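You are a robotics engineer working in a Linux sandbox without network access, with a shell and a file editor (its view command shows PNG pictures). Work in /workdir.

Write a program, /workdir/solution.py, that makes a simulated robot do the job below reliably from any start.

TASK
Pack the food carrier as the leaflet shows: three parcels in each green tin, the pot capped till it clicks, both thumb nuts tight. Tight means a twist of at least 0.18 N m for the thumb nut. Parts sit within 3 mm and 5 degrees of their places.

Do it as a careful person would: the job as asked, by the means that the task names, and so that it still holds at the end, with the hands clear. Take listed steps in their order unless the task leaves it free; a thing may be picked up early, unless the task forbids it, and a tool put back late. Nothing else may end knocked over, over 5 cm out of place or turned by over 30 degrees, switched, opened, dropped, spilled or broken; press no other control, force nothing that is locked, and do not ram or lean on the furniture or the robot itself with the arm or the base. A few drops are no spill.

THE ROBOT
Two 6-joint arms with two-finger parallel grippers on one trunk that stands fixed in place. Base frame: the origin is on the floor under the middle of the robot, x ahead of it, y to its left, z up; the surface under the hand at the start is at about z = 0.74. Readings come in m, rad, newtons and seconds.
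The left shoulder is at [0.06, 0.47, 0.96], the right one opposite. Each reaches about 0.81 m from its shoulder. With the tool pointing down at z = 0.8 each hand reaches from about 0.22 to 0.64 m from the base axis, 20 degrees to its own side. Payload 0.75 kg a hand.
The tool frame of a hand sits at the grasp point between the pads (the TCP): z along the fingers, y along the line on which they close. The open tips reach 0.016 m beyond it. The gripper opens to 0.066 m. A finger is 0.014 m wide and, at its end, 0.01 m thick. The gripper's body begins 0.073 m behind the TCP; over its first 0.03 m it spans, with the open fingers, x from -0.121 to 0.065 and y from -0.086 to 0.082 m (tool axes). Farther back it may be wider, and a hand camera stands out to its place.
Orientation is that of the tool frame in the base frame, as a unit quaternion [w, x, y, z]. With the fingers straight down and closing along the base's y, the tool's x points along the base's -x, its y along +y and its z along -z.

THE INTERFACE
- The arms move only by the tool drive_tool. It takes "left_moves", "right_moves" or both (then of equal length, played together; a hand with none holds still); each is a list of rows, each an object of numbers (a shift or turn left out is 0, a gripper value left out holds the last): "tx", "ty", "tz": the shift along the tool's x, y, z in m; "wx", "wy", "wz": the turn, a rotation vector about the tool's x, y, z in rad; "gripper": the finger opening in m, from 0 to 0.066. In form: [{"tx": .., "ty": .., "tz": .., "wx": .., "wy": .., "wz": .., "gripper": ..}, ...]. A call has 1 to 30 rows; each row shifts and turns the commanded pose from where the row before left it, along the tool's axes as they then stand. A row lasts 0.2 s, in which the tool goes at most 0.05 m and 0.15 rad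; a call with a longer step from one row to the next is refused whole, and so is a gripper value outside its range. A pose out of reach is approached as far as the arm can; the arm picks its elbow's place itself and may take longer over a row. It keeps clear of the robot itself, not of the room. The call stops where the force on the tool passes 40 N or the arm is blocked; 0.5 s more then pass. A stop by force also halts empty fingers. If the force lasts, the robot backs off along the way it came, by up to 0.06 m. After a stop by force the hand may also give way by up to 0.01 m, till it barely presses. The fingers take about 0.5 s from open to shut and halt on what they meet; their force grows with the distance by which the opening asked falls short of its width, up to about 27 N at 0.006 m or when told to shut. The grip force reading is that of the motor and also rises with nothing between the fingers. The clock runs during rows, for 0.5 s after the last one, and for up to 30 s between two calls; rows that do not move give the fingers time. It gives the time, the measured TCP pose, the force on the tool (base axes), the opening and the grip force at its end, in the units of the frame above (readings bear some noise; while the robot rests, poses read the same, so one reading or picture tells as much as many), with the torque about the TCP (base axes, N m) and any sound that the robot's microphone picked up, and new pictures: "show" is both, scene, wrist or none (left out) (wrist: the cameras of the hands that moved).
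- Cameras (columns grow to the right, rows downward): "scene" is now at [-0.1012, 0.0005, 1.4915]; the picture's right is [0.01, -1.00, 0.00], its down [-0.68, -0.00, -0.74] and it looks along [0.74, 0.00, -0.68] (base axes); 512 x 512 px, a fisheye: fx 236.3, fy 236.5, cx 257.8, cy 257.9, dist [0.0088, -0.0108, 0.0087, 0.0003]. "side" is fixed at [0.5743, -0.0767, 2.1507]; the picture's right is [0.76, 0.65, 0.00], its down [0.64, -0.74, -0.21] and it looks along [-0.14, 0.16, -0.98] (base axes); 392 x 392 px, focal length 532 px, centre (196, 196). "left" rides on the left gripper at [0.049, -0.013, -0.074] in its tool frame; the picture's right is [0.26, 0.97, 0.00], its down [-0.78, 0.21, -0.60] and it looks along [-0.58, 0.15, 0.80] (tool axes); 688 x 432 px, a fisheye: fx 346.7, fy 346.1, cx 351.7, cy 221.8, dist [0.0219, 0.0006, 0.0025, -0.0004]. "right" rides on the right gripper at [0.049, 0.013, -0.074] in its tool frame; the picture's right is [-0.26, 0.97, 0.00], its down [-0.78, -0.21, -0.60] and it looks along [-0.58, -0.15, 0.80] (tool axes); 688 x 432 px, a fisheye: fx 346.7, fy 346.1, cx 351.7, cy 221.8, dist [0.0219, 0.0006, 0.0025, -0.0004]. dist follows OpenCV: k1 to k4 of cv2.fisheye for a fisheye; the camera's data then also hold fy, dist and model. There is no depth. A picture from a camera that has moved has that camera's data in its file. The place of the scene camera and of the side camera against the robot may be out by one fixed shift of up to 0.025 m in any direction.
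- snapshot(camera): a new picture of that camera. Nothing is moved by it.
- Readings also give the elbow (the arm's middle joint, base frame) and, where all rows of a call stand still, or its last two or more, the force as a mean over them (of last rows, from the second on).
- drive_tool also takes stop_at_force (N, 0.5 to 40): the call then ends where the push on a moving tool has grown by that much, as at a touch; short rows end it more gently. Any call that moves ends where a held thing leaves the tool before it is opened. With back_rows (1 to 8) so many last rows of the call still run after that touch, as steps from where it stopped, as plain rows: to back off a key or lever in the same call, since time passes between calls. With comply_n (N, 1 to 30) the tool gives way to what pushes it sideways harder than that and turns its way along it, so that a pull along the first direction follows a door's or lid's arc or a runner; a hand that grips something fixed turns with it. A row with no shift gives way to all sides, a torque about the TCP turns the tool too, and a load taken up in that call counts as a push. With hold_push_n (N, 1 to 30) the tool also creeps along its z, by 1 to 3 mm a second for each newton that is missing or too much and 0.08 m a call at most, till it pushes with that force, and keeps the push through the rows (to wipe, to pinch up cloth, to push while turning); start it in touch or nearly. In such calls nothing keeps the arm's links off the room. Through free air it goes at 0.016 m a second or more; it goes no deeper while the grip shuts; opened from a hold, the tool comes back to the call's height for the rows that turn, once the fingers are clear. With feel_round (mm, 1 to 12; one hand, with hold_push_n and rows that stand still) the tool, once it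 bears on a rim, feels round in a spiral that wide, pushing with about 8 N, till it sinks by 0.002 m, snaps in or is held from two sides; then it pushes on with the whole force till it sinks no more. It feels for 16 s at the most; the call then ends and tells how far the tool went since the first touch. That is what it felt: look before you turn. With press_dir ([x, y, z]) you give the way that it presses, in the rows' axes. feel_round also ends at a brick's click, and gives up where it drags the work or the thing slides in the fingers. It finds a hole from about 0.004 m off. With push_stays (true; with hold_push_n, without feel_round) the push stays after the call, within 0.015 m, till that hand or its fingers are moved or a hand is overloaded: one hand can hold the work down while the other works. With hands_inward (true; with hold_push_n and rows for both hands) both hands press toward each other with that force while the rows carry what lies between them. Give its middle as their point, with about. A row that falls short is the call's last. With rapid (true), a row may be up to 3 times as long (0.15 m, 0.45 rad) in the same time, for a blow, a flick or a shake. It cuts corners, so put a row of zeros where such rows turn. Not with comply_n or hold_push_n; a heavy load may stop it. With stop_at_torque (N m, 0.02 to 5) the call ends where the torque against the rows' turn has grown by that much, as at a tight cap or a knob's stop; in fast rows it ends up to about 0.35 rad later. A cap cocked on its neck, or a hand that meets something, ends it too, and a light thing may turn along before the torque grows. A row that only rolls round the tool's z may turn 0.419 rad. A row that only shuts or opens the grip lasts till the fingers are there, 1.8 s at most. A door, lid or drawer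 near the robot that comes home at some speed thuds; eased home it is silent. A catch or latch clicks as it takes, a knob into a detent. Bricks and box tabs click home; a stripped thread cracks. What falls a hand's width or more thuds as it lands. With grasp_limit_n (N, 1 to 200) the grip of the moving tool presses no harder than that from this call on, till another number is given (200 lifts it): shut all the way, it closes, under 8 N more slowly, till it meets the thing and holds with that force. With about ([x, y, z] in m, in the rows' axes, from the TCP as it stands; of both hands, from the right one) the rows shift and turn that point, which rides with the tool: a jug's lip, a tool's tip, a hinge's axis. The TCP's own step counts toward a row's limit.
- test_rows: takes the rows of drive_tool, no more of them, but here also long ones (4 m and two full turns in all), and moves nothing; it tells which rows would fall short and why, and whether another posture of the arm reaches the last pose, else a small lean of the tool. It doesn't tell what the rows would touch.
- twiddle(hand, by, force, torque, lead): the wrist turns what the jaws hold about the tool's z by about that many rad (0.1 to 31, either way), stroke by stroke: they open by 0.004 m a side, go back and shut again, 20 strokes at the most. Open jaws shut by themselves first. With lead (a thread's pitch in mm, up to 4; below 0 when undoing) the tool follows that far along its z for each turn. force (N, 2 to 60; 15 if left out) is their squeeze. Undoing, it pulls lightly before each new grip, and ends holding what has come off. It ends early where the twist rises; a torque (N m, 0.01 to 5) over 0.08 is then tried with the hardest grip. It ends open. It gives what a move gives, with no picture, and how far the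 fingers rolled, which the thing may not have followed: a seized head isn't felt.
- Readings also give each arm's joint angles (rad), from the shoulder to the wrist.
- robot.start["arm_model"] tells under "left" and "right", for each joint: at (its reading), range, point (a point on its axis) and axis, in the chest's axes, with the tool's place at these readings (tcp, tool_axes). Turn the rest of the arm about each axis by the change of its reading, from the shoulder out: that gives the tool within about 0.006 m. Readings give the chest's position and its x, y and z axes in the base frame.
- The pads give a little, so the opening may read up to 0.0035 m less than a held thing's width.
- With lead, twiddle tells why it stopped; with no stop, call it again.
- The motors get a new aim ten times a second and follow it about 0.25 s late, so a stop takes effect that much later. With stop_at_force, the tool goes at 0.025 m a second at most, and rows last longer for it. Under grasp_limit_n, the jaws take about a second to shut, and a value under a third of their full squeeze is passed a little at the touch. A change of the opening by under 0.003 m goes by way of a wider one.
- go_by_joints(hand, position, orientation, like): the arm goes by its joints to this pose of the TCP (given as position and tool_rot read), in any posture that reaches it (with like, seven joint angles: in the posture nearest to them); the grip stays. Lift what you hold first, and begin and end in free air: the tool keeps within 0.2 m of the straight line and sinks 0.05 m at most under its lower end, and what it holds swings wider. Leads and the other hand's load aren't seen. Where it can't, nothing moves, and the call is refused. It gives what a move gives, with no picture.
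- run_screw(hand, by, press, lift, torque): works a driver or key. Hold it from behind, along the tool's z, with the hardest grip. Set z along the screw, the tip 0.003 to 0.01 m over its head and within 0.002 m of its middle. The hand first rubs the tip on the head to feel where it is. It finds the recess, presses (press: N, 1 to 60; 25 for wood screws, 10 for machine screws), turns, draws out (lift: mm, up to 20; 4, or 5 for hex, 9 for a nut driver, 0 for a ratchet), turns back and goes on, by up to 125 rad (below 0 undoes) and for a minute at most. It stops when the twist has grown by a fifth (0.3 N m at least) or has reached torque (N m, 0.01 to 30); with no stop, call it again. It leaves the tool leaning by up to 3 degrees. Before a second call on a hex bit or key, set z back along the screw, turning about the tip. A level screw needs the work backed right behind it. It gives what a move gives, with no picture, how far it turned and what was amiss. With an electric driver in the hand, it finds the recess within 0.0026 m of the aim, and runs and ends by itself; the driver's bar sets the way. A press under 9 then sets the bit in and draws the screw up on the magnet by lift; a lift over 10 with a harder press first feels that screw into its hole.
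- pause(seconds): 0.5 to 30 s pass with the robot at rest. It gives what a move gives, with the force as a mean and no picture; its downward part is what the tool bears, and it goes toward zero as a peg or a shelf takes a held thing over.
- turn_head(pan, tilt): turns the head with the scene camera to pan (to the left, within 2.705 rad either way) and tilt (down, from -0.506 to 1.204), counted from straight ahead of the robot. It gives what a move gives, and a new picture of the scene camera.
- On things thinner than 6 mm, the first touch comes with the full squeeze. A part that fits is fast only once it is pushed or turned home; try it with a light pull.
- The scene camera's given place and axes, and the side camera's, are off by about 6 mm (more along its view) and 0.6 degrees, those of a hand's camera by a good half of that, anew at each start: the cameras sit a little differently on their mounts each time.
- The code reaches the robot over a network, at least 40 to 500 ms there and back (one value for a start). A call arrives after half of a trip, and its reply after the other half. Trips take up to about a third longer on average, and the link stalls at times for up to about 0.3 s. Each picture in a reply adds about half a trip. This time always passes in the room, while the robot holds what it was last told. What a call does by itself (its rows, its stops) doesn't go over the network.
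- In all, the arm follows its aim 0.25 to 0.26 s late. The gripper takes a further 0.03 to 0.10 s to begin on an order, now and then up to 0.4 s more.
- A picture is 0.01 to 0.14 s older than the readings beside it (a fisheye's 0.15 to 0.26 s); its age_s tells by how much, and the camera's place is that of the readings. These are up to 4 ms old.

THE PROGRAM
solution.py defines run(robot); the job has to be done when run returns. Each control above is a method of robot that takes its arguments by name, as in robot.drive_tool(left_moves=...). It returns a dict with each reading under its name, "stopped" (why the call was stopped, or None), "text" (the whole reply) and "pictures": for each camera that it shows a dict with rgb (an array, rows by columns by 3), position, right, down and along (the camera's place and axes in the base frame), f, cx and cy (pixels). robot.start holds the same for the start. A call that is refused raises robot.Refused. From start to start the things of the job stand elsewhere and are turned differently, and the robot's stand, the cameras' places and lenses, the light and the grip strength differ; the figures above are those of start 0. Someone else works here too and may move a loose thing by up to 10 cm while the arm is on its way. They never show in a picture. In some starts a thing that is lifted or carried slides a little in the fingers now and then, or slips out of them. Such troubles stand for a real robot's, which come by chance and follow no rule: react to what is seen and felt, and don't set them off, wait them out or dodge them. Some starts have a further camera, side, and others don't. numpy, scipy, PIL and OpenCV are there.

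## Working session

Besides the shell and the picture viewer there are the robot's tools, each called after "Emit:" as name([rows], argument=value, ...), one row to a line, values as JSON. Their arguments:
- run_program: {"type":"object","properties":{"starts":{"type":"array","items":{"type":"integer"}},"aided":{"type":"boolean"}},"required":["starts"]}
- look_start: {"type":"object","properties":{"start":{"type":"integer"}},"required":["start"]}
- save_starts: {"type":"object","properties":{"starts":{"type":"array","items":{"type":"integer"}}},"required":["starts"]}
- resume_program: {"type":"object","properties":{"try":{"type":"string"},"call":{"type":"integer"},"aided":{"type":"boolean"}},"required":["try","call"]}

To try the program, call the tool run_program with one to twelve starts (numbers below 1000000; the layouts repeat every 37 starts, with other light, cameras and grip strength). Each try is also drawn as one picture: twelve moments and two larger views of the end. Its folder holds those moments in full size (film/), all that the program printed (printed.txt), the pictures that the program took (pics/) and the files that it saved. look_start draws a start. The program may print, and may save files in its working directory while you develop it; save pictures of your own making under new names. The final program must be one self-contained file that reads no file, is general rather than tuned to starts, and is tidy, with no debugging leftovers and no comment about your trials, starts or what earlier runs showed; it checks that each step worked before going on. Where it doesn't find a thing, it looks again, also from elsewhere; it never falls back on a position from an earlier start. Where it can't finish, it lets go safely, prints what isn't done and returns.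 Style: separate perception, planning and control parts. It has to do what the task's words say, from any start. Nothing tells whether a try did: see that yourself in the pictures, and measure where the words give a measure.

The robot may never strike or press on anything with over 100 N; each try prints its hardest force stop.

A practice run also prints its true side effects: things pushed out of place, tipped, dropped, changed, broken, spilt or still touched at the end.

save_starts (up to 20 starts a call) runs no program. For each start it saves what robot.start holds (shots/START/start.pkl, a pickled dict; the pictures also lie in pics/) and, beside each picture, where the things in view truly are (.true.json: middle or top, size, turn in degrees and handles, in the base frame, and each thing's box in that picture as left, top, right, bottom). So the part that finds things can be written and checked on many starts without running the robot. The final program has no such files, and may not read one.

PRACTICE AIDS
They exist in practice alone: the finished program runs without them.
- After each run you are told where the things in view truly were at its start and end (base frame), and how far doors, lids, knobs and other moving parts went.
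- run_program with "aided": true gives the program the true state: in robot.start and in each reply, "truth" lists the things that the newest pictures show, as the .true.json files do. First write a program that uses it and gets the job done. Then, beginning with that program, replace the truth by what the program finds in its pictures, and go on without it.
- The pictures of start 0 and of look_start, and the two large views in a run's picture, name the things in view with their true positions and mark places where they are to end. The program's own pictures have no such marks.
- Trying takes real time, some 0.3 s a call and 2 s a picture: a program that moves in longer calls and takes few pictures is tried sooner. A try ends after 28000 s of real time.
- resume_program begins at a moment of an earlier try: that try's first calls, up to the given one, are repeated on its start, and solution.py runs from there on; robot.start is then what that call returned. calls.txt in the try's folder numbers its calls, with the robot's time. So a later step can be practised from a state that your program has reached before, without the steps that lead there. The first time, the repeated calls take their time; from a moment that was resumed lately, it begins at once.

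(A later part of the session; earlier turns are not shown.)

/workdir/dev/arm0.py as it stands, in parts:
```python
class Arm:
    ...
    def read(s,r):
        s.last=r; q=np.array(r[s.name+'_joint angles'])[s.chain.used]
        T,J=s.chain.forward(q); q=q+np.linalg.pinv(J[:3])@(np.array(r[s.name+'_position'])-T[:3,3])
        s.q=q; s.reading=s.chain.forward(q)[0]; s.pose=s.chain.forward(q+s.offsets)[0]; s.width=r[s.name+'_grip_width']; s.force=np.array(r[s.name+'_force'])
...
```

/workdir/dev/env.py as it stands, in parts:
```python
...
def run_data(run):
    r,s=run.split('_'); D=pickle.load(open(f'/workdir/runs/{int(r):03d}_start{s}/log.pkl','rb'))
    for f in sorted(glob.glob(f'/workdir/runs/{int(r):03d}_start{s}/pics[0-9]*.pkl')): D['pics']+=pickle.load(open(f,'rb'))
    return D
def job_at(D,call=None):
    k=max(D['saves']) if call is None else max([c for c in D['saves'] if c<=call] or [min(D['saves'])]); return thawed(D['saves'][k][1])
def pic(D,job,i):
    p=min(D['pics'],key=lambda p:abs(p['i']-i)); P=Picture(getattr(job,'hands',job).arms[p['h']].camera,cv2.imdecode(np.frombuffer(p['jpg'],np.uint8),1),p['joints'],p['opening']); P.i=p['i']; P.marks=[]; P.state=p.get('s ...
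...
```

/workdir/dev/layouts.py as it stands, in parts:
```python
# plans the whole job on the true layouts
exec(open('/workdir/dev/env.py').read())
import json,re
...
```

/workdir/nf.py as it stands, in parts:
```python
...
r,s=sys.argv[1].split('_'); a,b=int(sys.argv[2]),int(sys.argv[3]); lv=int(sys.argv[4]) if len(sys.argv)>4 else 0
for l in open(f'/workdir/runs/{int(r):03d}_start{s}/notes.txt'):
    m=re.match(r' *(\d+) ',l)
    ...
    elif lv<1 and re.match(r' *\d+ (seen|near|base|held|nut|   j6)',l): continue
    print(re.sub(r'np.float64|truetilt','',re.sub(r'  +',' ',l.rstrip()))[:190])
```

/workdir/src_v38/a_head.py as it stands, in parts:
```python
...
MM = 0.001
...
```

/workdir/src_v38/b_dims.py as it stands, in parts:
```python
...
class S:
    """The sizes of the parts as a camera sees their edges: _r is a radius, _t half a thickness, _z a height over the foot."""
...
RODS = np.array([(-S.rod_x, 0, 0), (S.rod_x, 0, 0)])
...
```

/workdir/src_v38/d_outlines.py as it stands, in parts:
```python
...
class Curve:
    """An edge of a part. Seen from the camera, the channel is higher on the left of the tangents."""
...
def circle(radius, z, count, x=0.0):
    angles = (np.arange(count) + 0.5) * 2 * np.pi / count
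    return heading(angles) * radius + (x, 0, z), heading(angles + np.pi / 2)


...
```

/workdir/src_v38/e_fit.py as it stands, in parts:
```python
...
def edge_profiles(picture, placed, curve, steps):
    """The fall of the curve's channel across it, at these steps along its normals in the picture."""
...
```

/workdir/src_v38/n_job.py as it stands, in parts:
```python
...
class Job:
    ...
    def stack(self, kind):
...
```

```bash
cd /workdir && cat src/g_track.py src/b_dims.py; cat pv.py; cat dev/env.py
```

```text
# ======================================================================================
# Perception: following the parts
# ======================================================================================

NEEDED = {FRAME: 1, GREEN_TIN: 2, SAUCE_TIN: 1, LID: 1, PARCEL: 6, POT: 1, CAP: 1, NUT: 2}


def spread_of(shift, lift, tilt, yaw):
    """How far a thing may be from where it is expected: shifts in mm, turns in degrees."""
    return np.array([shift * MM, shift * MM, lift * MM, tilt * DEG, tilt * DEG, yaw * DEG])


def refit(picture, things, spread, pivot=None, shown=None, reaches=(12, 6, 3, 3), least=0.4, rough=()):
    """Fits things that move as one to a picture of the shown ones. Returns how well the first of those fits; at 0, nothing has changed."""
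    shown = shown or things
    group = Group(things, shown[0].position if pivot is None else pivot, spread)
    if rough:
        fit([Sighting(picture, shown[0], ('rim', 'rim outside'), group)], [group], rough)
    sightings = [Sighting(picture, thing, ('tip',) if thing.kind is FRAME and k else None, group) for k, thing in enumerate(shown)]
    fit(sightings, [group], reaches)
    of_all, of_visible = sightings[0].support(within=max(2.5, picture.size_of(1.2 * MM, shown[0].position)))
    note_fit(*sightings)  #dev
    note('  fit', shown[0].kind.name, md(group.error()), 'support', of_all, of_visible)  #dev
    if of_all > least and of_visible > 0.5:
        return sightings[0].quality()
    group.move(difference(group.expected, group.pose))
    return 0.0


def refit_from(steps, picture, things, spread, shown=None):
    """Fits things from each of these first steps in turn. A later fit is believed only if it is clearly better."""
    start = Group(things, (shown or things)[0].position, spread)
    best, poses = 0.0, [thing.pose for thing in things]
    for step in steps:
        start.pose = start.expected
        start.move(step)
        quality = refit(picture, things, spread, shown=shown)
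        if quality > 1.1 * best:
            best, poses = quality, [thing.pose for thing in things]
    for thing, placed in zip(things, poses):
        thing.pose = placed
    return best


SMALL_SHIFTS = [np.zeros(6), *(np.r_[heading(angle * DEG) * 3 * MM, 0, 0, 0] for angle in range(0, 360, 60))]

# Ever larger ways in which a held thing may have slid, each with the pixels over which its edges are first sought.
SLIDES = [(spread_of(0.5, 0.5, 0.4, 0.5), ()), (spread_of(1, 1.5, 0.5, 3), (16, 8)), (spread_of(1, 2, 4, 4), (24, 12, 6)),
          (spread_of(3, 6, 12, 12), (60, 40, 24, 12, 6))]


def refit_held(picture, thing, pad):
    """Fits a thing that is held at the pad to a picture. A larger slide is believed only if it fits clearly better."""
    expected, best = thing.pose, 0.0
    for spread, rough in SLIDES:
        trial = Thing(thing.kind, expected)
        quality = refit(picture, [trial], spread, pad, reaches=(5, 3, 3), least=0.12, rough=rough)
        note('    slide', float(quality))  #dev
        if quality > 1.2 * best:
            thing.pose, best = trial.pose, quality
    return best > 0


def posture(tilt, height):
    """The pose of a nut that is tilted so far, with its middle at this height over the origin."""
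    return pose(UP * height, turn((0, tilt, 0))) @ pose(-NUT_MIDDLE)


NUT_MIDDLE = UP * NUT.height / 2
STANDING, LEANING, LYING, OVERTURNED = (posture(tilt * DEG, height * MM) for tilt, height in ((0, 8), (38, 10.5), (90, 12.5), (180, 8)))


def is_toppled(thing):
    return thing.kind is NUT and thing.pose[2, 2] < np.cos(25 * DEG)


def fallen_nut(pictures, spot):
    """The nut at this spot on the ground, in the posture that fits the pictures best, and how well it does."""
    best = (-1.0, None)
    TRIALS.clear()  #dev
    for rest, yaws in ((STANDING, 1), (OVERTURNED, 1), (LEANING, 12), (LYING, 12)):
        for yaw in np.arange(yaws) * 2 * np.pi / yaws:
            nut, qualities = Thing(NUT, upright(*spot, yaw) @ rest), []
            for picture in pictures:
                group = Group([nut], apply(nut.pose, NUT_MIDDLE), spread_of(5, 0.5, 0.2, 15))
                sighting = Sighting(picture, nut, group=group)
                fit([sighting], [group], (16, 8, 4, 3, 3))
                qualities.append(sighting.quality())
            TRIALS.append((np.mean(qualities), np.arccos(rest[2, 2]) / DEG, yaw_of(nut.pose @ inverse(rest)) / DEG, qualities))  #dev
            best = max(best, (np.mean(qualities), nut), key=lambda entry: entry[0])
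    note('postures', {round(t[1]): round(float(t[0]), 2) for t in sorted(TRIALS, key=lambda t: t[0])})  #dev
    return best


TRIALS = []  #dev


class Scene:
    """What is known of the table: the ground, the loose parts, and the carrier, which is the frame with all that is packed."""

    def __init__(self):
        self.ground, self.loose, self.carrier = None, [], []

    @property
    def things(self):
        return self.loose + self.carrier

    @property
    def frame(self):
        return self.carrier[0]

    @property
    def tiers(self):
        return [thing for thing in self.carrier if thing.kind in ROUND_PARTS]

    @property
    def next_tier_height(self):
        return FIRST_TIER_Z + TIER_HEIGHT * (len(self.tiers) - 1)

    def chart(self, survey):
        things = survey.settle()
        self.ground = Ground(survey.pictures, things)
        note('found', [(t.kind.name, t.votes) for t in things])  #dev
        for kind, count in NEEDED.items():
            self.loose += [thing for thing in things if thing.kind is kind and not self.ground.behind_leaflet(thing.position)][:count]
        for thing in self.loose:
            if thing.kind not in ROUND_PARTS:
                thing.pose = at_height(thing.pose, self.ground.level(thing.position))

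    def pack(self, thing):
        self.loose.remove(thing)
        self.carrier.append(thing)

    def is_at_rod(self, point):
        return self.tiers[-1].kind is LID and flat_distance(point, apply(self.frame.pose, RODS)).min() < 12 * MM

    def level(self, kind, point):
        """The height at which a thing of this kind would lie at this spot."""
        if self.carrier:
            foot, top = self.frame.position[2], self.carrier[-1]
            if kind in ROUND_PARTS and flat_distance(point, self.frame.position) < 20 * MM:
                return foot + self.next_tier_height
            if kind is NUT and self.is_at_rod(point):
                return foot + (NUT_SEAT_Z + NUT_START_Z) / 2
            if kind is CAP and top.kind is POT and flat_distance(point, top.position) < 25 * MM:
                return top.position[2] + CAP_SEAT_Z
        floors = [thing.position[2] + (S.lid_top_z if thing.kind is LID else TIN_FLOOR_Z) for thing in self.things
                  if thing.kind in ROUND_PARTS and kind not in ROUND_PARTS and flat_distance(point, thing.position) < S.bead_r]
        return max([TABLE_Z if kind in ROUND_PARTS else float(self.ground.level(point)), *floors])

    def is_new(self, thing):
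        alike = [other for other in self.things if other.kind is thing.kind or {other.kind, thing.kind} == {POT, CAP} and other in self.loose]
        return all(np.linalg.norm(other.position - thing.position) > 15 * MM for other in alike) and not self.ground.behind_leaflet(thing.position)

    def discover(self, picture, kind, near):
        """The unknown thing of this kind that the picture shows nearest to a point, or None."""
        found, fallen = [], []
        for foot in {TABLE_Z, self.level(kind, near)}:
            for sighting in detect(picture, [kind], ROUGHLY_ON_TABLE, foot):
                level = self.level(kind, picture.on_plane(sighting.middle, sighting.thing.position[2] + kind.level))
                found.append(Thing(kind, upright(*picture.on_plane(sighting.middle, level + kind.level)[:2], level, yaw_of(sighting.thing.pose))))
            if kind is NUT:
                fallen += [Thing(NUT, at_height(guess, self.level(NUT, guess[:3, 3]))) for guess in PlanView(picture).patches(NUT, foot, 0.35)]
        for thing in sorted(filter(self.is_new, found), key=lambda thing: flat_distance(thing.position, near)):
            if kind.yaw_marks:
                find_yaw(thing, [picture])
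            if refit(picture, [thing], spread_of(3, 0.5, 0.2, 5), reaches=(6, 3, 3)):
                return thing
        for thing in sorted(filter(self.is_new, fallen), key=lambda thing: flat_distance(thing.position, near))[:2]:
            quality, nut = fallen_nut([picture], thing.position)
            if quality > 0.6:
                return nut
        return None

    def has_moved(self, picture):
        """Whether a picture that shows a part of the carrier proves that it has gone. Else its pose is refined."""
        shown = self.tiers[-1:] + self.tiers[:-1][:1]
        if refit(picture, self.carrier, spread_of(1, 0.1, 0.01, 0.01), shown=shown, least=0.08, reaches=(6, 3, 3)):
            return False
        sighting = Sighting(picture, shown[0], ('rim',))
        sighting.measure(4)
        return sighting.visible.mean() > 0.3 and sighting.support(within=3)[1] < 0.25

    def follow_carrier(self, picture):
        """Whether the picture shows the carrier from above. Its pose is brought up to date."""
        covers = [thing for thing in self.loose if thing.kind in ROUND_PARTS and flat_distance(thing.position, self.frame.position) < 20 * MM]
        things, tiers = self.carrier + covers, self.tiers + covers
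        top, shown = tiers[-1], tiers[-1:] + tiers[:-1][:1]
        spread = spread_of(3, 0.1, 0.02, 2)
        if not refit(picture, things, spread, shown=shown):
            shifts = [(sighting.thing.position - top.position) * (1, 1, 0) for sighting in detect(picture, [top.kind], foot=top.position[2])]
            if not refit_from([np.r_[shift, 0, 0, 0] for shift in shifts if np.linalg.norm(shift) < 0.12], picture, things, spread, shown):
                return False
        turned = wrapped(best_turn(top, [picture]), np.pi)
        if abs(turned) > 3 * DEG:
            refit_from([np.zeros(6), np.r_[np.zeros(5), turned]], picture, things, spread, shown)
        return True

    def follow_rods(self, picture):
        """Corrects the carrier's pose by the tips of its rods alone."""
        group = Group(self.carrier, self.frame.position, spread_of(1, 0.1, 0.01, 0.7))
        sighting = Sighting(picture, self.frame, ('tip',), group)
        fit([sighting], [group], (4, 3, 3))
        note_fit(sighting)  #dev
        note('  rods', md(group.error()), sighting.support('tip'))  #dev


# ======================================================================================
# The parts. Each has its origin in the middle of its foot and its x along its length.
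# ======================================================================================

TABLE_Z = 0.74


class S:
    """The sizes of the parts as a camera sees their edges: _r is a radius, _t half a thickness, _z a height over the foot."""

    # The frame: a round plate with two tabs, on which the rods stand.
    plate_r, plate_z, tab_x, tab_y = 69.64 * MM, 5.39 * MM, 91.65 * MM, 11.63 * MM
    rod_x, rod_z, tip_r = 79.04 * MM, 137.8 * MM, 1.96 * MM
    # A tin: its rolled rim, its two ears and the ribs on its floor.
    bead_r, bead_z, bead_t = 65.07 * MM, 35.58 * MM, 1.49 * MM
    ear_r, hole_r, ear_z = 9.44 * MM, 4.57 * MM, 29.32 * MM
    rib_y, rib_half, rib_z = 17.36 * MM, 1.83 * MM, 10.12 * MM
    # The lid and its handle.
    lid_bead_r, lid_bead_z, lid_bead_t = 65.41 * MM, 3.1 * MM, 0.93 * MM
    lid_ear_z, lid_top_z, handle_r, handle_z = 2.78 * MM, 12 * MM, 5.73 * MM, 34.54 * MM
    # A thumb nut: a disc on a hub.
    nut_r, nut_foot, nut_z = 13.12 * MM, 2.92 * MM, 13.66 * MM
    hub_r, hub_foot, bore_r = 6.7 * MM, -1.5 * MM, 3.77 * MM
    # The pot and its cap.
    pot_r, pot_z, mouth_r = 24.49 * MM, 24.44 * MM, 22.69 * MM
    cap_r, cap_foot, cap_z = 27.33 * MM, -0.51 * MM, 8.01 * MM
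    # A parcel: half its length and width, its height, how much thinner its ends are and how round its edges.
    parcel_x, parcel_y, parcel_z, parcel_slope, parcel_round = 31.62 * MM, 14.28 * MM, 14.99 * MM, 5.56 * MM, 3.73 * MM


TRAY_HALF_SIZE, TRAY_FLOOR_Z, TRAY_RIM_Z = np.array([100 * MM, 92.5 * MM]), TABLE_Z + 4 * MM, TABLE_Z + 10 * MM
LEAFLET_HALF_WIDTH, LEAFLET_HEIGHT, LEAFLET_LEAN = 0.21, 0.265, 30 * DEG
PLATFORM_FRONT_X, PLATFORM_TOP_Z = 0.178, 0.838
RODS = np.array([(-S.rod_x, 0, 0), (S.rod_x, 0, 0)])
WIDEST_OPENING = 66 * MM
FIRST_TIER_Z, TIER_HEIGHT, TIN_FLOOR_Z, LANE_PITCH, CAP_SEAT_Z = 7 * MM, 38 * MM, 4.5 * MM, 35 * MM, 18.5 * MM
THREAD_PITCH = 1 * MM
# Heights over the frame's foot: a nut on the lid, a nut on the first thread, and the lowest that the fingertips may go there.
NUT_SEAT_Z, NUT_START_Z, OVER_LID_Z = 126.5 * MM, 132.5 * MM, 134.7 * MM
ALL_THE_WAY = NUT_SEAT_Z - 5 * MM
#!/usr/bin/env python3
# pv.py cols scale [crop=x0,y0,x1,y1] [raw] run:i,i,i ...
import sys,pickle,cv2,numpy as np,os,glob
cols,sc=int(sys.argv[1]),float(sys.argv[2]); crop=None; raw=False; ims=[]
if os.path.exists('v/a.png'): os.remove('v/a.png')
for a in sys.argv[3:]:
    if a.startswith('crop='): crop=[int(x) for x in a[5:].split(',')]; continue
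    if a=='raw': raw=True; continue
    run,idx=a.split(':'); r,s=run.split('_'); d=f'runs/{int(r):03d}_start{s}'; D=pickle.load(open(d+'/log.pkl','rb')); D['pics']+=[p for f in glob.glob(d+'/pics[0-9].pkl') for p in pickle.load(open(f,'rb'))]
    for i in idx.split(','):
        p=min(D['pics'],key=lambda p:abs(p['i']-int(i)))
        im=cv2.imdecode(np.frombuffer(p['jpg'],np.uint8),1); im=np.clip(im/p['white']*125,0,255).astype(np.uint8)[...,::-1]
        x0,y0,x1,y1=crop or (0,0,688,432); im=cv2.resize(np.ascontiguousarray(im[y0:y1,x0:x1]),None,fx=sc,fy=sc,interpolation=cv2.INTER_CUBIC if sc>1 else cv2.INTER_AREA)
        for uv,ok,vis in ([] if raw else p['marks']):
            for u,o,v in zip(uv,ok,vis):
                if np.abs(u).max()<3000: cv2.circle(im,tuple(int(z) for z in (u-(x0,y0)+.5)*sc*4-2),5,(0,255,0) if o else (0,0,255) if v else (255,120,0),-1,shift=2)
        cv2.putText(im,f"{run}:{p['i']}",(4,14),0,.5,(255,0,255)); ims.append(im)
H=max(i.shape[0] for i in ims);W=max(i.shape[1] for i in ims); ims=[np.pad(i,((0,H-i.shape[0]),(0,W-i.shape[1]),(0,0))) for i in ims]
while len(ims)%cols: ims.append(ims[0]*0)
cv2.imwrite('v/a.png',np.vstack([np.hstack(ims[i:i+cols]) for i in range(0,len(ims),cols)]))
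# loads the whole program offline
import glob,sys
__name__='prog'
for f in ['src/a_head.py','src/b_dims.py','src/k_chain.py','src/c_pictures.py','src/d_outlines.py','src/e_fit.py','src/f_detect.py']+sorted(glob.glob('/workdir/src/g_*.py'))+sorted(glob.glob('/workdir/src/[lmn]_*.py'))+['dev/hooks.py']:
    import types; sys.modules.setdefault('prog',types.ModuleType('prog'))
    exec(compile(open(f if f[0]=='/' else '/workdir/'+f).read(),f,'exec'))
def run_data(run):
    r,s=run.split('_'); D=pickle.load(open(f'/workdir/runs/{int(r):03d}_start{s}/log.pkl','rb'))
    for f in sorted(glob.glob(f'/workdir/runs/{int(r):03d}_start{s}/pics[0-9]*.pkl')): D['pics']+=pickle.load(open(f,'rb'))
    return D
def job_at(D,call=None):
    k=max(D['saves']) if call is None else max([c for c in D['saves'] if c<=call] or [min(D['saves'])]); return thawed(D['saves'][k][1])
def pic(D,job,i):
    p=min(D['pics'],key=lambda p:abs(p['i']-i)); P=Picture(getattr(job,'hands',job).arms[p['h']].camera,cv2.imdecode(np.frombuffer(p['jpg'],np.uint8),1),p['joints'],p['opening']); P.i=p['i']; P.marks=[]; P.state=p.get('state'); return P
def truth_at(D,i): return D['log'][i-D['base']][2].get('truth')
def sheet(ims,cols,name='a',sc=1):
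    ims=list(ims); H=max(i.shape[0] for i in ims);W=max(i.shape[1] for i in ims)
    ims=[np.pad(i,((0,H-i.shape[0]),(0,W-i.shape[1]),(0,0))) for i in ims]
    while len(ims)%cols: ims.append(ims[0]*0)
    cv2.imwrite(f'/workdir/v/{name}.png',cv2.resize(np.vstack([np.hstack(ims[i:i+cols]) for i in range(0,len(ims),cols)]),None,fx=sc,fy=sc,interpolation=cv2.INTER_AREA))
def rect(P,placed,z,hx,hy,cell):
    x,y=np.mgrid[-hx:hx:cell,-hy:hy:cell]; c,_=P.sample(P.project(apply(placed,np.stack([x,y,0*x+z],-1)))); return np.clip(c*125,0,255).astype(np.uint8)[...,::-1].copy()
def shown(P,sc=1,crop=None):
    im=np.clip(P.rgb/P.white*125,0,255).astype(np.uint8)[...,::-1]; x0,y0,x1,y1=crop or (0,0,688,432); im=cv2.resize(np.ascontiguousarray(im[y0:y1,x0:x1]),None,fx=sc,fy=sc,interpolation=cv2.INTER_CUBIC if sc>1 else cv2.INTER_AREA)
    for uv,ok,vis in P.marks:
        for u,o,v in zip(uv,ok,vis):
            if np.abs(u).max()<3000: cv2.circle(im,tuple(int(z) for z in (u-(x0,y0)+.5)*sc*4-2),5,(0,255,0) if o else (0,0,255) if v else (255,120,0),-1,shift=2)
    cv2.putText(im,str(P.i),(4,14),0,.5,(255,0,255)); return im
```

```bash
cd /workdir && export OMP_NUM_THREADS=1 OPENBLAS_NUM_THREADS=1; ./pv.py 2 1 38_1004:467,469,481,484,539,748
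```

```text
(no output)
```

View /workdir/v/a.png

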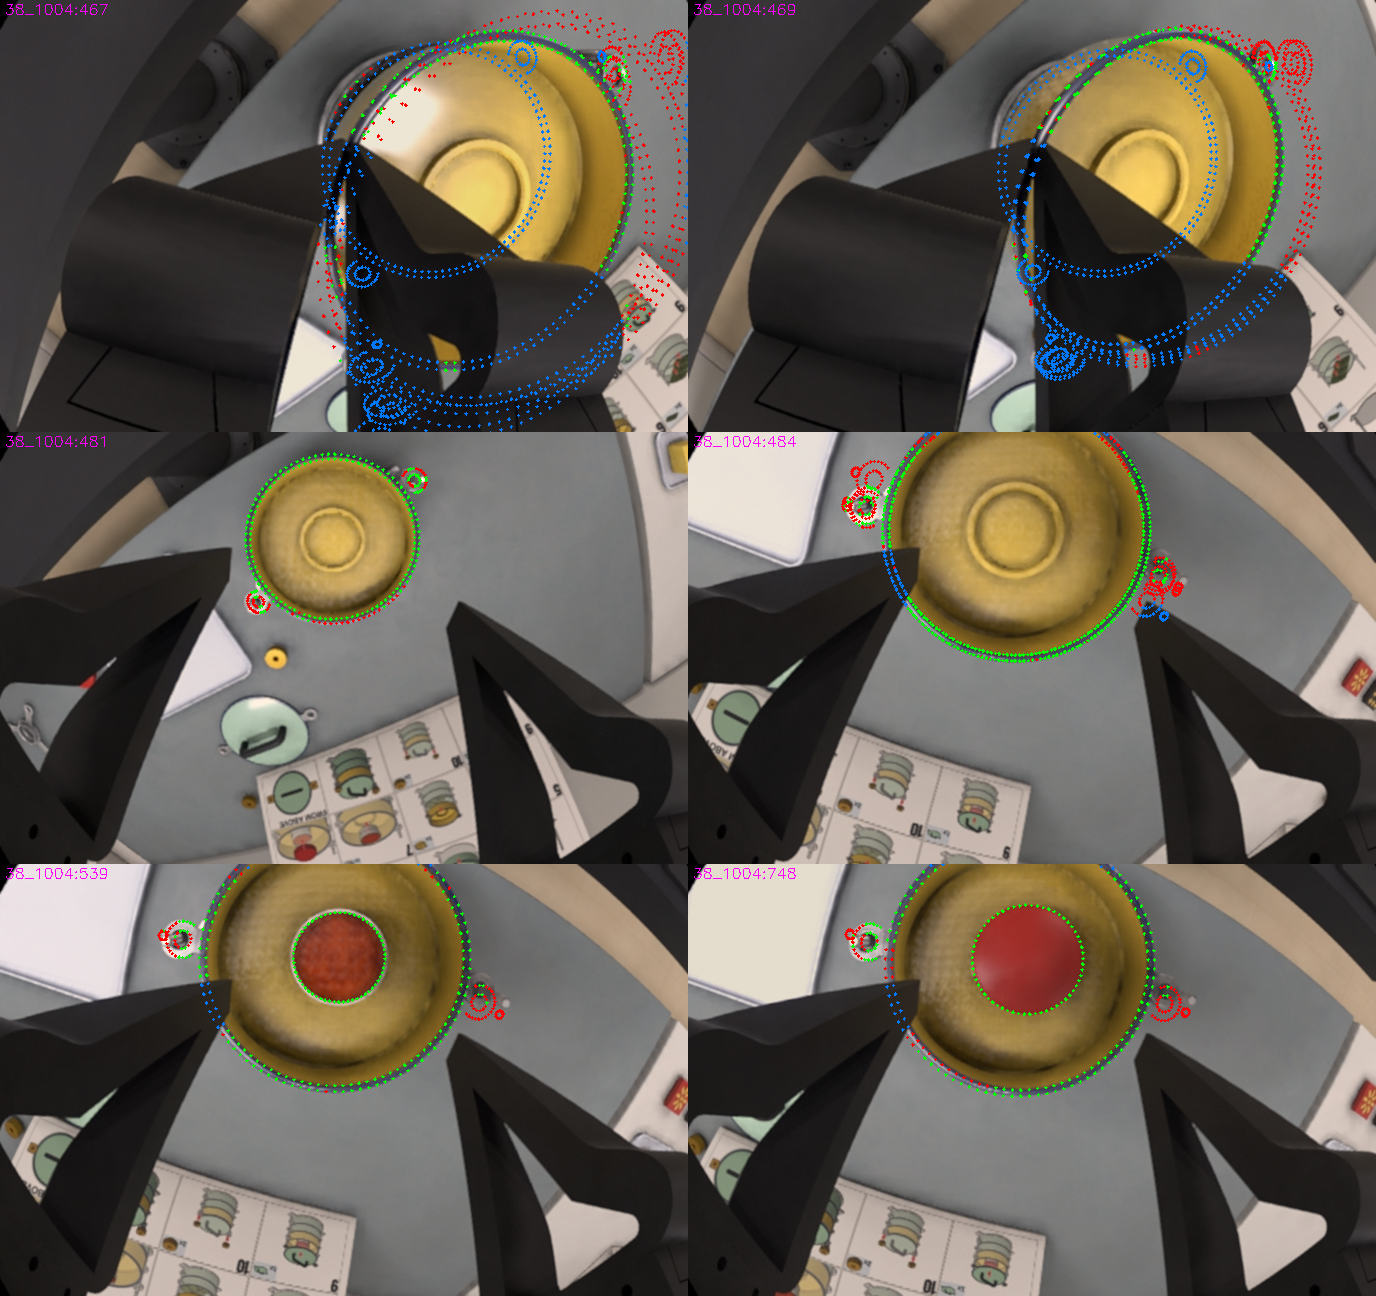

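```bash
cd /workdir && cat src/e_fit.py; grep -n "tip" src/d_outlines.py; grep -n "def best_turn" -B2 -A28 src/f_detect.py
```

```text
# ======================================================================================
# Perception: fitting outlines to pictures
# ======================================================================================

ON_TABLE = np.array([30 * MM, 30 * MM, 0.3 * MM, 0.1 * DEG, 0.1 * DEG, 30 * DEG])
ON_TABLE_OR_TRAY = np.array([30 * MM, 30 * MM, 3 * MM, 0.1 * DEG, 0.1 * DEG, 30 * DEG])
ROUGHLY_ON_TABLE = np.array([30 * MM, 30 * MM, 20 * MM, 4 * DEG, 4 * DEG, 30 * DEG])


class Thing(Estimate):
    """A part, and where it is believed to be."""

    def __init__(self, kind, expected, spread=ON_TABLE):
        super().__init__(expected, spread)
        self.kind = kind

    @property
    def position(self):
        return self.pose[:3, 3]

    def curves(self, picture, names=None):
        eye = apply(inverse(self.pose), picture.eye[:3, 3])
        return [c for c in self.kind.outline(eye) if len(c.points) and (names is None or c.name in names)]


class Group(Estimate):
    """Things that move as one, about a pivot."""

    def __init__(self, things, pivot, spread):
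        super().__init__(pose(pivot), spread)
        self.members = [(thing, inverse(self.pose) @ thing.pose) for thing in things]

    def move(self, step):
        super().move(step)
        for thing, offset in self.members:
            thing.pose = self.pose @ offset


def edge_profiles(picture, placed, curve, steps):
    """The fall of the curve's channel across it, at these steps along its normals in the picture."""
    spots = picture.project(apply(placed, curve.points))
    ahead = unit(picture.project(apply(placed, curve.points + curve.tangents * 0.1 * MM)) - spots)
    normals = ahead[:, ::-1] * (-1, 1)
    wide = np.r_[steps[0] - 1, steps[0] - 0.5, steps, steps[-1] + 0.5, steps[-1] + 1]
    colours, clear = picture.sample(spots[:, None] + normals[:, None] * wide[None, :, None])
    values = colours @ np.array(Picture.CHANNELS[curve.channel])
    if curve.channel in ('red', 'leaf', 'brassy'):
        values /= colours.mean(-1) + 0.15
    if curve.channel == 'leaf':
        values = np.maximum(values, 0)
    if curve.channel == 'dark':
        return spots, normals, (values[:, :-4] - values[:, 4:]) * (values[:, :-4] > -0.6) / (0.5 - values[:, :-4])
    return spots, normals, np.where(clear[:, 2:-2], values[:, :-4] - values[:, 4:], np.nan)


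class Sighting:
    """The edges of a thing as one picture shows them. Without a thing, those of the camera's own fingers."""

    EDGE_NOISE, EDGE_BIAS = 0.6, 0.3

    def __init__(self, picture, thing=None, names=None, group=None):
        self.picture, self.thing, self.names, self.group = picture, thing, names, group

    @property
    def placed(self):
        return self.thing.pose if self.thing else self.picture.tool

    def measure(self, reach):
        """Looks for each edge up to so many pixels from where it should be."""
        picture, placed = self.picture, self.placed
        curves = self.thing.curves(picture, self.names) if self.thing else finger_outline(picture.opening)
        found = []
        for group, curve in enumerate(curves):
            span = min(reach, max(2.0, picture.size_of(curve.reach, apply(placed, curve.points[0]))))
            steps = np.arange(-np.ceil(span) - 1, np.ceil(span) + 1.1, 0.5)
            spots, normals, falls = edge_profiles(picture, placed, curve, steps)
            rows, visible = np.arange(len(spots)), np.isfinite(falls[:, len(steps) // 2])
            best = 2 + np.argmax(np.nan_to_num(falls * (1 - 0.4 * (steps / (span + 1)) ** 2))[:, 2:-2], 1)
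            around = np.stack([falls[rows, best + k] for k in (-2, 0, 2)])
            low, peak, high = np.nan_to_num(around)
            good = np.isfinite(around).all(0) & (peak > curve.contrast / 2) & (peak >= low) & (peak >= high)
            offsets = steps[best] + np.clip((high - low) / (2 * (2 * peak - low - high) + 1e-9), -0.5, 0.5)
            weights = good * np.clip(peak / curve.contrast, 0, 1) ** 2
            found.append((curve.points, spots + normals * offsets[:, None], normals, weights, visible,
                          np.full(len(rows), group), np.full(len(rows), curve.name)))
        self.points, self.spots, self.normals, self.weights, self.visible, self.groups, self.labels = (np.concatenate(f) for f in zip(*found))

    def misses(self):
        """How many pixels each edge should lie outside of where it was seen."""
        return ((self.picture.project(apply(self.placed, self.points)) - self.spots) * self.normals).sum(1)

    def support(self, *names, within=1.5):
        """The share of these edges that fit, among all of them and among those in view."""
        chosen = np.isin(self.labels, names or ('rim',))
        fitting = (chosen & (self.weights > 0.25) & (np.abs(self.misses()) < within)).sum()
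        return fitting / max(chosen.sum(), 1), fitting / max((chosen & self.visible).sum(), 1)

    def quality(self):
        """The share of all edges that fit, with the close fits counting most."""
        return np.mean((self.weights > 0.25) * np.exp(-(self.misses() / 1.5) ** 2))

    def verdict(self):
        """1 if the picture shows the thing where it is believed to be, -1 if it shows that it isn't there, else 0."""
        self.measure(3)
        of_all, of_visible = self.support(within=2.0)
        if of_all > 0.4 and of_visible > 0.65:
            return 1
        return -1 if of_visible < 0.35 and self.visible[self.labels == 'rim'].mean() > 0.6 else 0

    def equations(self, tolerance):
        """The normal equations for a step of the thing; each curve may look a little fat or thin as a whole."""
        picture, placed = self.picture, self.placed
        points = apply(placed, self.points)
        pixels = picture.project(points[:, None] + np.eye(4, 3) * 1e-5)
        slopes = ((pixels[:, :3] - pixels[:, 3:]) * self.normals[:, None]).sum(2) / 1e-5
        misses = ((pixels[:, 3] - self.spots) * self.normals).sum(1)
        weights = self.weights / (1 + (misses / tolerance) ** 2) ** 2 / (self.EDGE_NOISE * max(1, tolerance / 2)) ** 2
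        rows = np.c_[slopes, np.cross(points - placed[:3, 3], slopes), misses]
        normal = rows.T @ (rows * weights[:, None])
        for group in np.unique(self.groups):
            share = weights * (self.groups == group)
            normal -= np.outer(share @ rows, share @ rows) / (share.sum() + self.EDGE_BIAS ** -2)
        return normal[:6, :6], normal[:6, 6]

    def links(self):
        """For each estimate that matters here, the step of the thing that would look like its own step."""
        picture, origin = self.picture, self.placed[:3, 3]
        tool, jacobian = picture.arm_state()

        def seen_from(pivot):
            matrix = -np.eye(6)
            matrix[:3, 3:] = np.cross(np.eye(3), origin - pivot)
            return matrix

        links = [(picture.camera.mount, seen_from(picture.eye[:3, 3]) @ np.kron(np.eye(2), tool[:3, :3]))]
        if self.thing:
            at_tool = seen_from(tool[:3, 3])
            chain = picture.camera.chain
            links += [(self.thing, np.eye(6)), (picture.wobble, at_tool),
                      (chain.offsets, at_tool @ jacobian), (chain.base, seen_from(chain.shoulder))]
        if self.group:
            links.append((self.group, -seen_from(self.group.pose[:3, 3])))
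        return links


def adjust(sightings, free, tolerance, rounds=3):
    """Moves the free estimates so that the measured edges fit. Returns their remaining uncertainty."""
    place = {id(estimate): slice(6 * k, 6 * k + 6) for k, estimate in enumerate(free)}
    trust = np.concatenate([estimate.spread for estimate in free]) ** -2.0
    for _ in range(rounds):
        matrix, slope = np.diag(trust), trust * np.concatenate([estimate.error() for estimate in free])
        for sighting in sightings:
            normal, pull = sighting.equations(tolerance)
            links = [(place[id(estimate)], link) for estimate, link in sighting.links() if id(estimate) in place]
            for rows, left in links:
                slope[rows] += left.T @ pull
                for columns, right in links:
                    matrix[rows, columns] += left.T @ normal @ right
        step = -np.linalg.solve(matrix, slope)
        for estimate in free:
            estimate.move(step[place[id(estimate)]])
    return np.sqrt(np.diag(np.linalg.inv(matrix))).reshape(-1, 6)


def fit(sightings, free, reaches=(10, 5, 3, 3)):
    """Measures and adjusts in turn, looking less and less far."""
    for reach in reaches:
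        for sighting in sightings:
            sighting.measure(reach)
        doubt = adjust(sightings, free, max(1.2, reach * 0.6) if reach > 3 else 1.2)
    return doubt


def best_turn(thing, pictures):
    """By how much a round thing has to be turned for its ears, tabs or handle to show best."""
    angles = np.arange(0, np.pi, 2 * DEG)
    scores, counts = np.zeros(len(angles)), np.zeros(len(angles))
    for picture, (k, angle) in itertools.product(pictures, enumerate(angles)):
        trial = Thing(thing.kind, thing.pose @ upright(0, 0, 0, angle))
        curves = trial.curves(picture, thing.kind.yaw_marks)
        for channel, contrast in {(curve.channel, curve.contrast) for curve in curves}:
            merged = Curve('', *joined(*((curve.points, curve.tangents) for curve in curves if curve.channel == channel)), channel, contrast)
            falls = edge_profiles(picture, trial.pose, merged, np.arange(-1, 1.1, 0.5))[2].mean(1)
            scores[k] += np.nansum(np.tanh(falls / contrast))
            counts[k] += np.isfinite(falls).sum()
    return angles[np.argmax(scores / (counts + 20))]


def find_yaw(thing, pictures):
    thing.pose = thing.expected = thing.pose @ upright(0, 0, 0, best_turn(thing, pictures))
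108:        curves.append(Curve('tip', *circle(S.tip_r, S.rod_z, 14, side * S.rod_x), 'bright', 0.15, 2 * MM))
151:# One finger's tip edge and the two edges that run back from it, in the tool's axes with y counted from the pad.
```

```bash
cd /workdir && cat src/d_outlines.py | head -150; grep -h "TROUBLE" runs/03[0-8]_*/notes.txt | cut -d' ' -f2- | sed 's/^ *[0-9]* *//' | sort | uniq -c | sort -rn; ls -d runs/03[0-8]_* | wc -l
```

```text
# ======================================================================================
# Perception: the outlines that the parts show to a camera
# ======================================================================================

@dataclass
class Curve:
    """An edge of a part. Seen from the camera, the channel is higher on the left of the tangents."""
    name: str
    points: np.ndarray
    tangents: np.ndarray
    channel: str
    contrast: float
    reach: float = 1.0

    def only(self, keep):
        return Curve(self.name, self.points[keep], self.tangents[keep], self.channel, self.contrast, self.reach)


def circle(radius, z, count, x=0.0):
    angles = (np.arange(count) + 0.5) * 2 * np.pi / count
    return heading(angles) * radius + (x, 0, z), heading(angles + np.pi / 2)


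def segment(start, end, count):
    return np.linspace(start, end, count), np.tile(unit(np.subtract(end, start)), (count, 1))


def joined(*pieces):
    return tuple(np.vstack(part) for part in zip(*pieces))


def flanks(points, tangents, radius, eye):
    """The two outlines of a tube: the one on its right, and the one on its left, which runs backward."""
    side = unit(np.cross(tangents, eye - points)) * radius
    return (points + side, tangents), (points - side, -tangents)


def silhouette(cloud, eye, count):
    """The outline of a convex body that is given by points on it."""
    ahead = unit(cloud.mean(0) - eye)
    right = unit(np.cross(ahead, (0.3, 1.0, 0.0)))
    rays = cloud - eye
    flat = rays @ np.array([right, np.cross(right, ahead)]).T / (rays @ ahead)[:, None]
    order = cv2.convexHull((flat * 1000).astype(np.float32), returnPoints=False)[:, 0]
    order = np.r_[order, order[0]]
    way = np.r_[0, np.cumsum(np.linalg.norm(np.diff(flat[order], axis=0), axis=1))]

    def along(shares):
        return np.stack([np.interp(shares % 1 * way[-1], way, cloud[order, c]) for c in range(3)], -1)

    shares = np.arange(count) / count
    return along(shares), unit(along(shares + 0.3 / count) - along(shares - 0.3 / count))


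def hidden_by_drum(points, eye, radius, top, x=0.0):
    """Whether an upright cylinder with this top stands between the points and the eye."""
    shares = np.clip((top - points[:, 2]) / (eye[2] - points[:, 2]), 0, 1)
    way = points[:, None] + (eye - points)[:, None] * (shares[:, None] * np.linspace(0.2, 1, 8))[..., None]
    return (np.hypot(way[..., 0] - x, way[..., 1]) < radius).any(1) & (shares > 0)


def rim_curves(eye, radius, z, thickness):
    """The two edges of a rolled navy rim, which the picture's blur widens."""
    outer, inner = flanks(*circle(radius, z, 90), np.hypot(thickness, 0.0035 * np.linalg.norm(eye)), eye)
    return [Curve('rim', *inner, 'navy', 0.12), Curve('rim outside', *outer, 'navy', 0.08, 2.5 * MM)]


def ear_curves(eye, z, rim_r, rim_z):
    curves = []
    for x in (-S.rod_x, S.rod_x):
        points, tangents = circle(S.hole_r, z, 14, x)
        for curve in (Curve('ear', *circle(S.ear_r, z, 28, x), 'bright', 0.1, 3 * MM), Curve('hole', points, -tangents, 'bright', 0.1, 2 * MM)):
            free = np.abs(curve.points[:, 0]) > S.rod_x - 5.5 * MM
            curves.append(curve.only(free & ~hidden_by_drum(curve.points, eye, rim_r + 1.5 * MM, rim_z)))
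    return curves


def tin_outline(eye):
    return rim_curves(eye, S.bead_r, S.bead_z, S.bead_t) + ear_curves(eye, S.ear_z, S.bead_r + S.bead_t, S.bead_z + S.bead_t)


def ribbed_tin_outline(eye):
    """Seen from the side, each rib shows a dark flank below its bright crest."""
    curves, side = tin_outline(eye), np.sign(eye[1])
    if abs(eye[1]) > 0.45 * eye[2]:
        for y in (-S.rib_y, S.rib_y):
            edge = y + side * S.rib_half
            curves.append(Curve('rib', *segment((50 * MM * side, edge, S.rib_z), (-50 * MM * side, edge, S.rib_z), 30), 'bright', 0.12, 3 * MM))
    return curves


def lid_outline(eye):
    bar = flanks(*segment((-25 * MM, 0, S.handle_z), (25 * MM, 0, S.handle_z), 25), S.handle_r, eye)
    return [*rim_curves(eye, S.lid_bead_r, S.lid_bead_z, S.lid_bead_t), Curve('handle', *joined(*bar), 'dark', 0.25),
            *ear_curves(eye, S.lid_ear_z, S.lid_bead_r + S.lid_bead_t, S.lid_bead_z + S.lid_bead_t)]


def frame_outline(eye):
    plate = Curve('rim', *circle(S.plate_r, S.plate_z, 90), 'bright', 0.1)
    curves = [plate.only(np.abs(plate.points[:, 1]) > S.tab_y + 3 * MM)]
    near, far, y, z = S.plate_r + 3 * MM, S.tab_x, S.tab_y, S.plate_z
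    tab = joined(segment((near, -y, z), (far - 2 * MM, -y, z), 7), segment((far, 2 * MM - y, z), (far, y - 2 * MM, z), 7),
                 segment((far - 2 * MM, y, z), (near, y, z), 7))
    for side in (-1, 1):
        curves.append(Curve('tab', *(part * (side, side, 1) for part in tab), 'bright', 0.1, 4 * MM))
        curves.append(Curve('tip', *circle(S.tip_r, S.rod_z, 14, side * S.rod_x), 'bright', 0.15, 2 * MM))
    return curves


def drum_outline(eye, radius, foot, top, count=60):
    return silhouette(np.vstack([circle(radius, z, 72)[0] for z in (foot, top)]), eye, count)


def in_line_with_drum(points, eye, radius, foot, top):
    """Whether the lines of sight through these points pass through a small upright cylinder."""
    x, y, z = np.moveaxis(points[:, None] + unit(points - eye)[:, None] * np.arange(-25, 26)[:, None] * MM, -1, 0)
    return ((np.hypot(x, y) < radius) & (z > foot) & (z < top)).any(1)


def nut_outline(eye):
    """A knurled disc on a narrow hub. From above, the bright top also stands out against the darker flank on the near side."""
    disc, hub, facing = (S.nut_r, S.nut_foot, S.nut_z), (S.hub_r, S.hub_foot, S.nut_foot), unit(eye - UP * S.nut_foot)[2]
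    rim, (points, tangents) = Curve('rim', *drum_outline(eye, *disc), 'brassy', 0.2), circle(S.bore_r, S.nut_z if facing > 0 else S.hub_foot, 16)
    bore = [Curve('bore', points, -np.sign(facing) * tangents, 'bright', 0.2, 2 * MM)] if abs(facing) > 0.3 else []
    if facing > 0.4:
        top = Curve('top', *circle(S.nut_r, S.nut_z, 48), 'brass', 0.15, 2 * MM)
        return [rim, top.only(dot(unit(top.points * (1, 1, 0)), unit(eye - top.points)) > 0.2), *bore]
    neck = Curve('rim', *drum_outline(eye, *hub, 36), 'brassy', 0.2)
    return [rim.only(~in_line_with_drum(rim.points, eye, *hub)), neck.only(~in_line_with_drum(neck.points, eye, *disc)), *bore]


def cap_outline(eye):
    return [Curve('rim', *drum_outline(eye, S.cap_r, S.cap_foot, S.cap_z), 'red', 0.3)]


def pot_outline(eye):
    """The inner edge of the pot's pale rim."""
    return [Curve('rim', *circle(S.mouth_r, S.pot_z, 60), 'not blue', 0.15)]


def parcel_outline(eye):
    """A parcel is a pillow: full in the middle, thinner at its ends."""
    along, angle = np.meshgrid(np.sin(np.linspace(-1, 1, 11) * np.pi / 2), (np.arange(16) + 0.5) * np.pi / 8)
    across = np.sign(np.cos(angle)) * (S.parcel_y - S.parcel_round) + S.parcel_round * np.cos(angle)
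    cloud = np.stack([along * S.parcel_x, across, (S.parcel_z - S.parcel_slope * along ** 4) * (1 + np.sin(angle)) / 2], -1)
    return [Curve('rim', *silhouette(cloud.reshape(-1, 3), eye, 64), 'leaf', 0.16)]


     27 TROUBLE the left arm cannot go there
     14 TROUBLE the parcel is out of reach
      9 TROUBLE the parcel is not where it was
      9 TROUBLE the parcel has slipped out of the fingers
      8 TROUBLE the thumb nut is not where it was
      8 TROUBLE the thumb nut has slipped out of the fingers
      7 TROUBLE the right arm has no smooth way there
      7 TROUBLE the right arm cannot go there
      6 TROUBLE the lid does not go over the rods
      3 TROUBLE the green tin has slipped out of the fingers
      3 TROUBLE the carrier is not where it was
      2 TROUBLE the yellow tin has slipped out of the fingers
      2 TROUBLE the lid has slipped out of the fingers
      2 TROUBLE the green tin does not go over the rods
      1 TROUBLE the yellow tin has turned in the fingers
      1 TROUBLE the thumb nut is out of reach
      1 TROUBLE the pot does not sit right
      1 TROUBLE the left arm stopped in row 14 (left hand): the held thing left the tool; the commanded pose is now the measured one
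      1 TROUBLE the green tin is not where it was
      1 TROUBLE the fingertips cannot get at the parcel
      1 TROUBLE something is in the way of the right hand
      1 TROUBLE something is in the way of the left hand
55
```

```bash
cd /workdir && export OMP_NUM_THREADS=1 OPENBLAS_NUM_THREADS=1; grep -h "  rods" runs/03[5-8]_*/notes.txt | cut -c1-120 | head -130 | awk '{print}' | column -c 220 | head -80; cat > /tmp/r1.py <<'E'
exec(open('/workdir/dev/env.py').read())
import re
def tip_maps(P,fp,R=8,st=0.5):
    g=np.arange(-R,R+.01,st)*MM; X,Y=np.meshgrid(g,g,indexing='ij'); sh=np.stack([X,Y,0*X],-1).reshape(-1,3)
    pts,tan=circle(S.tip_r,S.rod_z,14); out=[]
    for rod in RODS:
        c=Curve('tip',(rod+sh[:,None]+pts).reshape(-1,3),np.tile(tan,(len(sh),1)),'bright',0.15)
        f=edge_profiles(P,fp,c,np.arange(-.5,.6,.5))[2].mean(1)
        out.append(np.nan_to_num(np.tanh(f/0.15)).reshape(len(g),len(g),-1).mean(2))
    return g,np.array(out)
if __name__=='prog' and len(sys.argv)>1:
  ims=[]
  for run in sys.argv[1:]:
    D=run_data(run); job=job_at(D); r,s=run.split('_')
    idx=[int(l.split()[0]) for l in open(f'/workdir/runs/{int(r):03d}_start{s}/notes.txt') if ' frame frame ' in l]
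    for i in idx:
        P=pic(D,job,i); fp=[p for n,p in P.state if n=='frame']
        if not fp: continue
        fp=fp[-1]; g,m=tip_maps(P,fp)
        b=[np.unravel_index(x.argmax(),x.shape) for x in m]
        print(run,i,[(round(g[a]*1e3,1),round(g[c]*1e3,1),round(float(x.max()),2),round(float(x[16,16]),2)) for (a,c),x in zip(b,m)])
E
python3 /tmp/r1.py 38_1004 38_1007 | sed 's/np.float64//g'
```

```text
38_1004 51 [((0.0), (0.0), 1.0, 1.0), ((0.0), (0.0), 0.97, 0.97)]
38_1004 84 [((0.0), (0.0), 1.0, 1.0), ((0.0), (0.0), 0.92, 0.92)]
38_1004 111 [((0.0), (0.0), 1.0, 1.0), ((0.0), (0.0), 0.94, 0.94)]
38_1004 163 [((0.0), (1.0), 1.0, 0.79), ((0.0), (0.0), 0.91, 0.91)]
38_1004 234 [((-0.5), (0.0), 1.0, 1.0), ((-0.5), (-1.5), 0.9, 0.14)]
38_1004 268 [((0.0), (0.0), 1.0, 1.0), ((0.0), (0.0), 0.94, 0.94)]
38_1004 321 [((0.0), (0.0), 1.0, 1.0), ((0.0), (0.0), 0.87, 0.87)]
38_1004 393 [((0.0), (0.5), 0.99, 0.98), ((0.0), (1.5), 0.9, 0.32)]
38_1004 448 [((0.0), (-1.5), 0.99, 0.17), ((0.0), (-0.5), 0.89, 0.88)]
38_1004 484 [((5.5), (-7.0), 0.59, 0.01), ((0.5), (7.5), 0.03, 0.0)]
38_1004 539 [((1.5), (-2.0), 0.99, 0.15), ((1.5), (6.0), 0.96, 0.01)]
38_1004 544 [((1.5), (-2.0), 0.98, 0.16), ((1.5), (5.5), 0.92, 0.01)]
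38_1004 582 [((-8.0), (-8.0), 0.0, 0.0), ((-1.5), (2.5), 0.65, -0.2)]
38_1004 615 [((2.0), (-2.5), 0.99, -0.04), ((1.0), (6.0), 0.93, -0.0)]
38_1004 671 [((1.5), (-2.0), 0.94, 0.01), ((1.0), (6.0), 0.87, -0.0)]
38_1004 705 [((2.0), (-3.0), 1.0, -0.1), ((1.5), (6.5), 0.85, 0.01)]
38_1004 736 [((2.0), (-3.0), 0.99, -0.08), ((1.5), (6.5), 0.89, 0.01)]
38_1004 748 [((2.5), (-3.0), 0.96, -0.14), ((1.5), (6.5), 0.89, -0.01)]
38_1004 813 [((-8.0), (-8.0), 0.0, 0.0), ((5.0), (-7.0), 0.32, -0.31)]
38_1004 879 [((2.5), (-2.5), 0.99, -0.24), ((1.5), (6.5), 0.8, -0.01)]
38_1004 944 [((2.5), (-2.5), 1.0, -0.26), ((1.5), (6.5), 0.88, 0.01)]
38_1004 1008 [((2.5), (-2.5), 0.99, -0.25), ((1.5), (6.5), 0.86, -0.0)]
38_1004 1102 [((6.0), (-8.0), 0.51, 0.03), ((-6.5), (0.5), 0.45, 0.36)]
38_1007 51 [((0.0), (0.0), 0.81, 0.81), ((0.0), (0.0), 1.0, 1.0)]
38_1007 85 [((0.0), (0.0), 0.95, 0.95), ((0.0), (0.0), 0.99, 0.99)]
38_1007 135 [((0.0), (0.0), 0.95, 0.95), ((0.0), (0.0), 0.99, 0.99)]
38_1007 162 [((0.0), (-0.5), 0.91, 0.9), ((0.0), (-0.5), 0.98, 0.98)]
38_1007 216 [((0.0), (1.5), 0.89, 0.02), ((0.0), (1.5), 0.99, 0.43)]
38_1007 291 [((0.0), (1.0), 0.91, 0.02), ((0.0), (1.5), 0.98, 0.45)]
38_1007 326 [((0.5), (0.0), 0.75, 0.72), ((0.0), (0.0), 0.99, 0.99)]
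38_1007 385 [((0.0), (0.0), 0.9, 0.9), ((0.0), (0.0), 0.98, 0.98)]
38_1007 440 [((-0.5), (-1.0), 0.91, 0.11), ((-0.5), (-1.0), 0.98, 0.44)]
38_1007 453 [((-0.5), (-1.0), 0.91, 0.13), ((-0.5), (-1.0), 0.98, 0.53)]
38_1007 507 [((-0.5), (0.5), 0.88, 0.46), ((-0.5), (0.5), 0.97, 0.95)]
38_1007 542 [((0.0), (0.0), 0.93, 0.93), ((0.0), (0.0), 0.99, 0.99)]
38_1007 598 [((0.0), (0.0), 0.79, 0.79), ((0.0), (0.0), 0.99, 0.99)]
38_1007 654 [((0.0), (0.0), 0.82, 0.82), ((0.0), (0.0), 0.99, 0.99)]
38_1007 665 [((0.0), (0.0), 0.87, 0.87), ((0.0), (0.0), 0.98, 0.98)]
38_1007 704 [((0.0), (0.0), 0.79, 0.79), ((0.0), (0.0), 0.95, 0.95)]
38_1007 807 [((-1.0), (-0.5), 0.91, 0.62), ((-0.5), (0.0), 0.93, 0.91)]
38_1007 929 [((-1.0), (-0.5), 0.91, 0.39), ((0.5), (-0.5), 0.93, 0.78)]
38_1007 994 [((-0.5), (1.5), 0.99, 0.16), ((0.5), (-2.0), 0.97, 0.02)]bash: column: command not found
```

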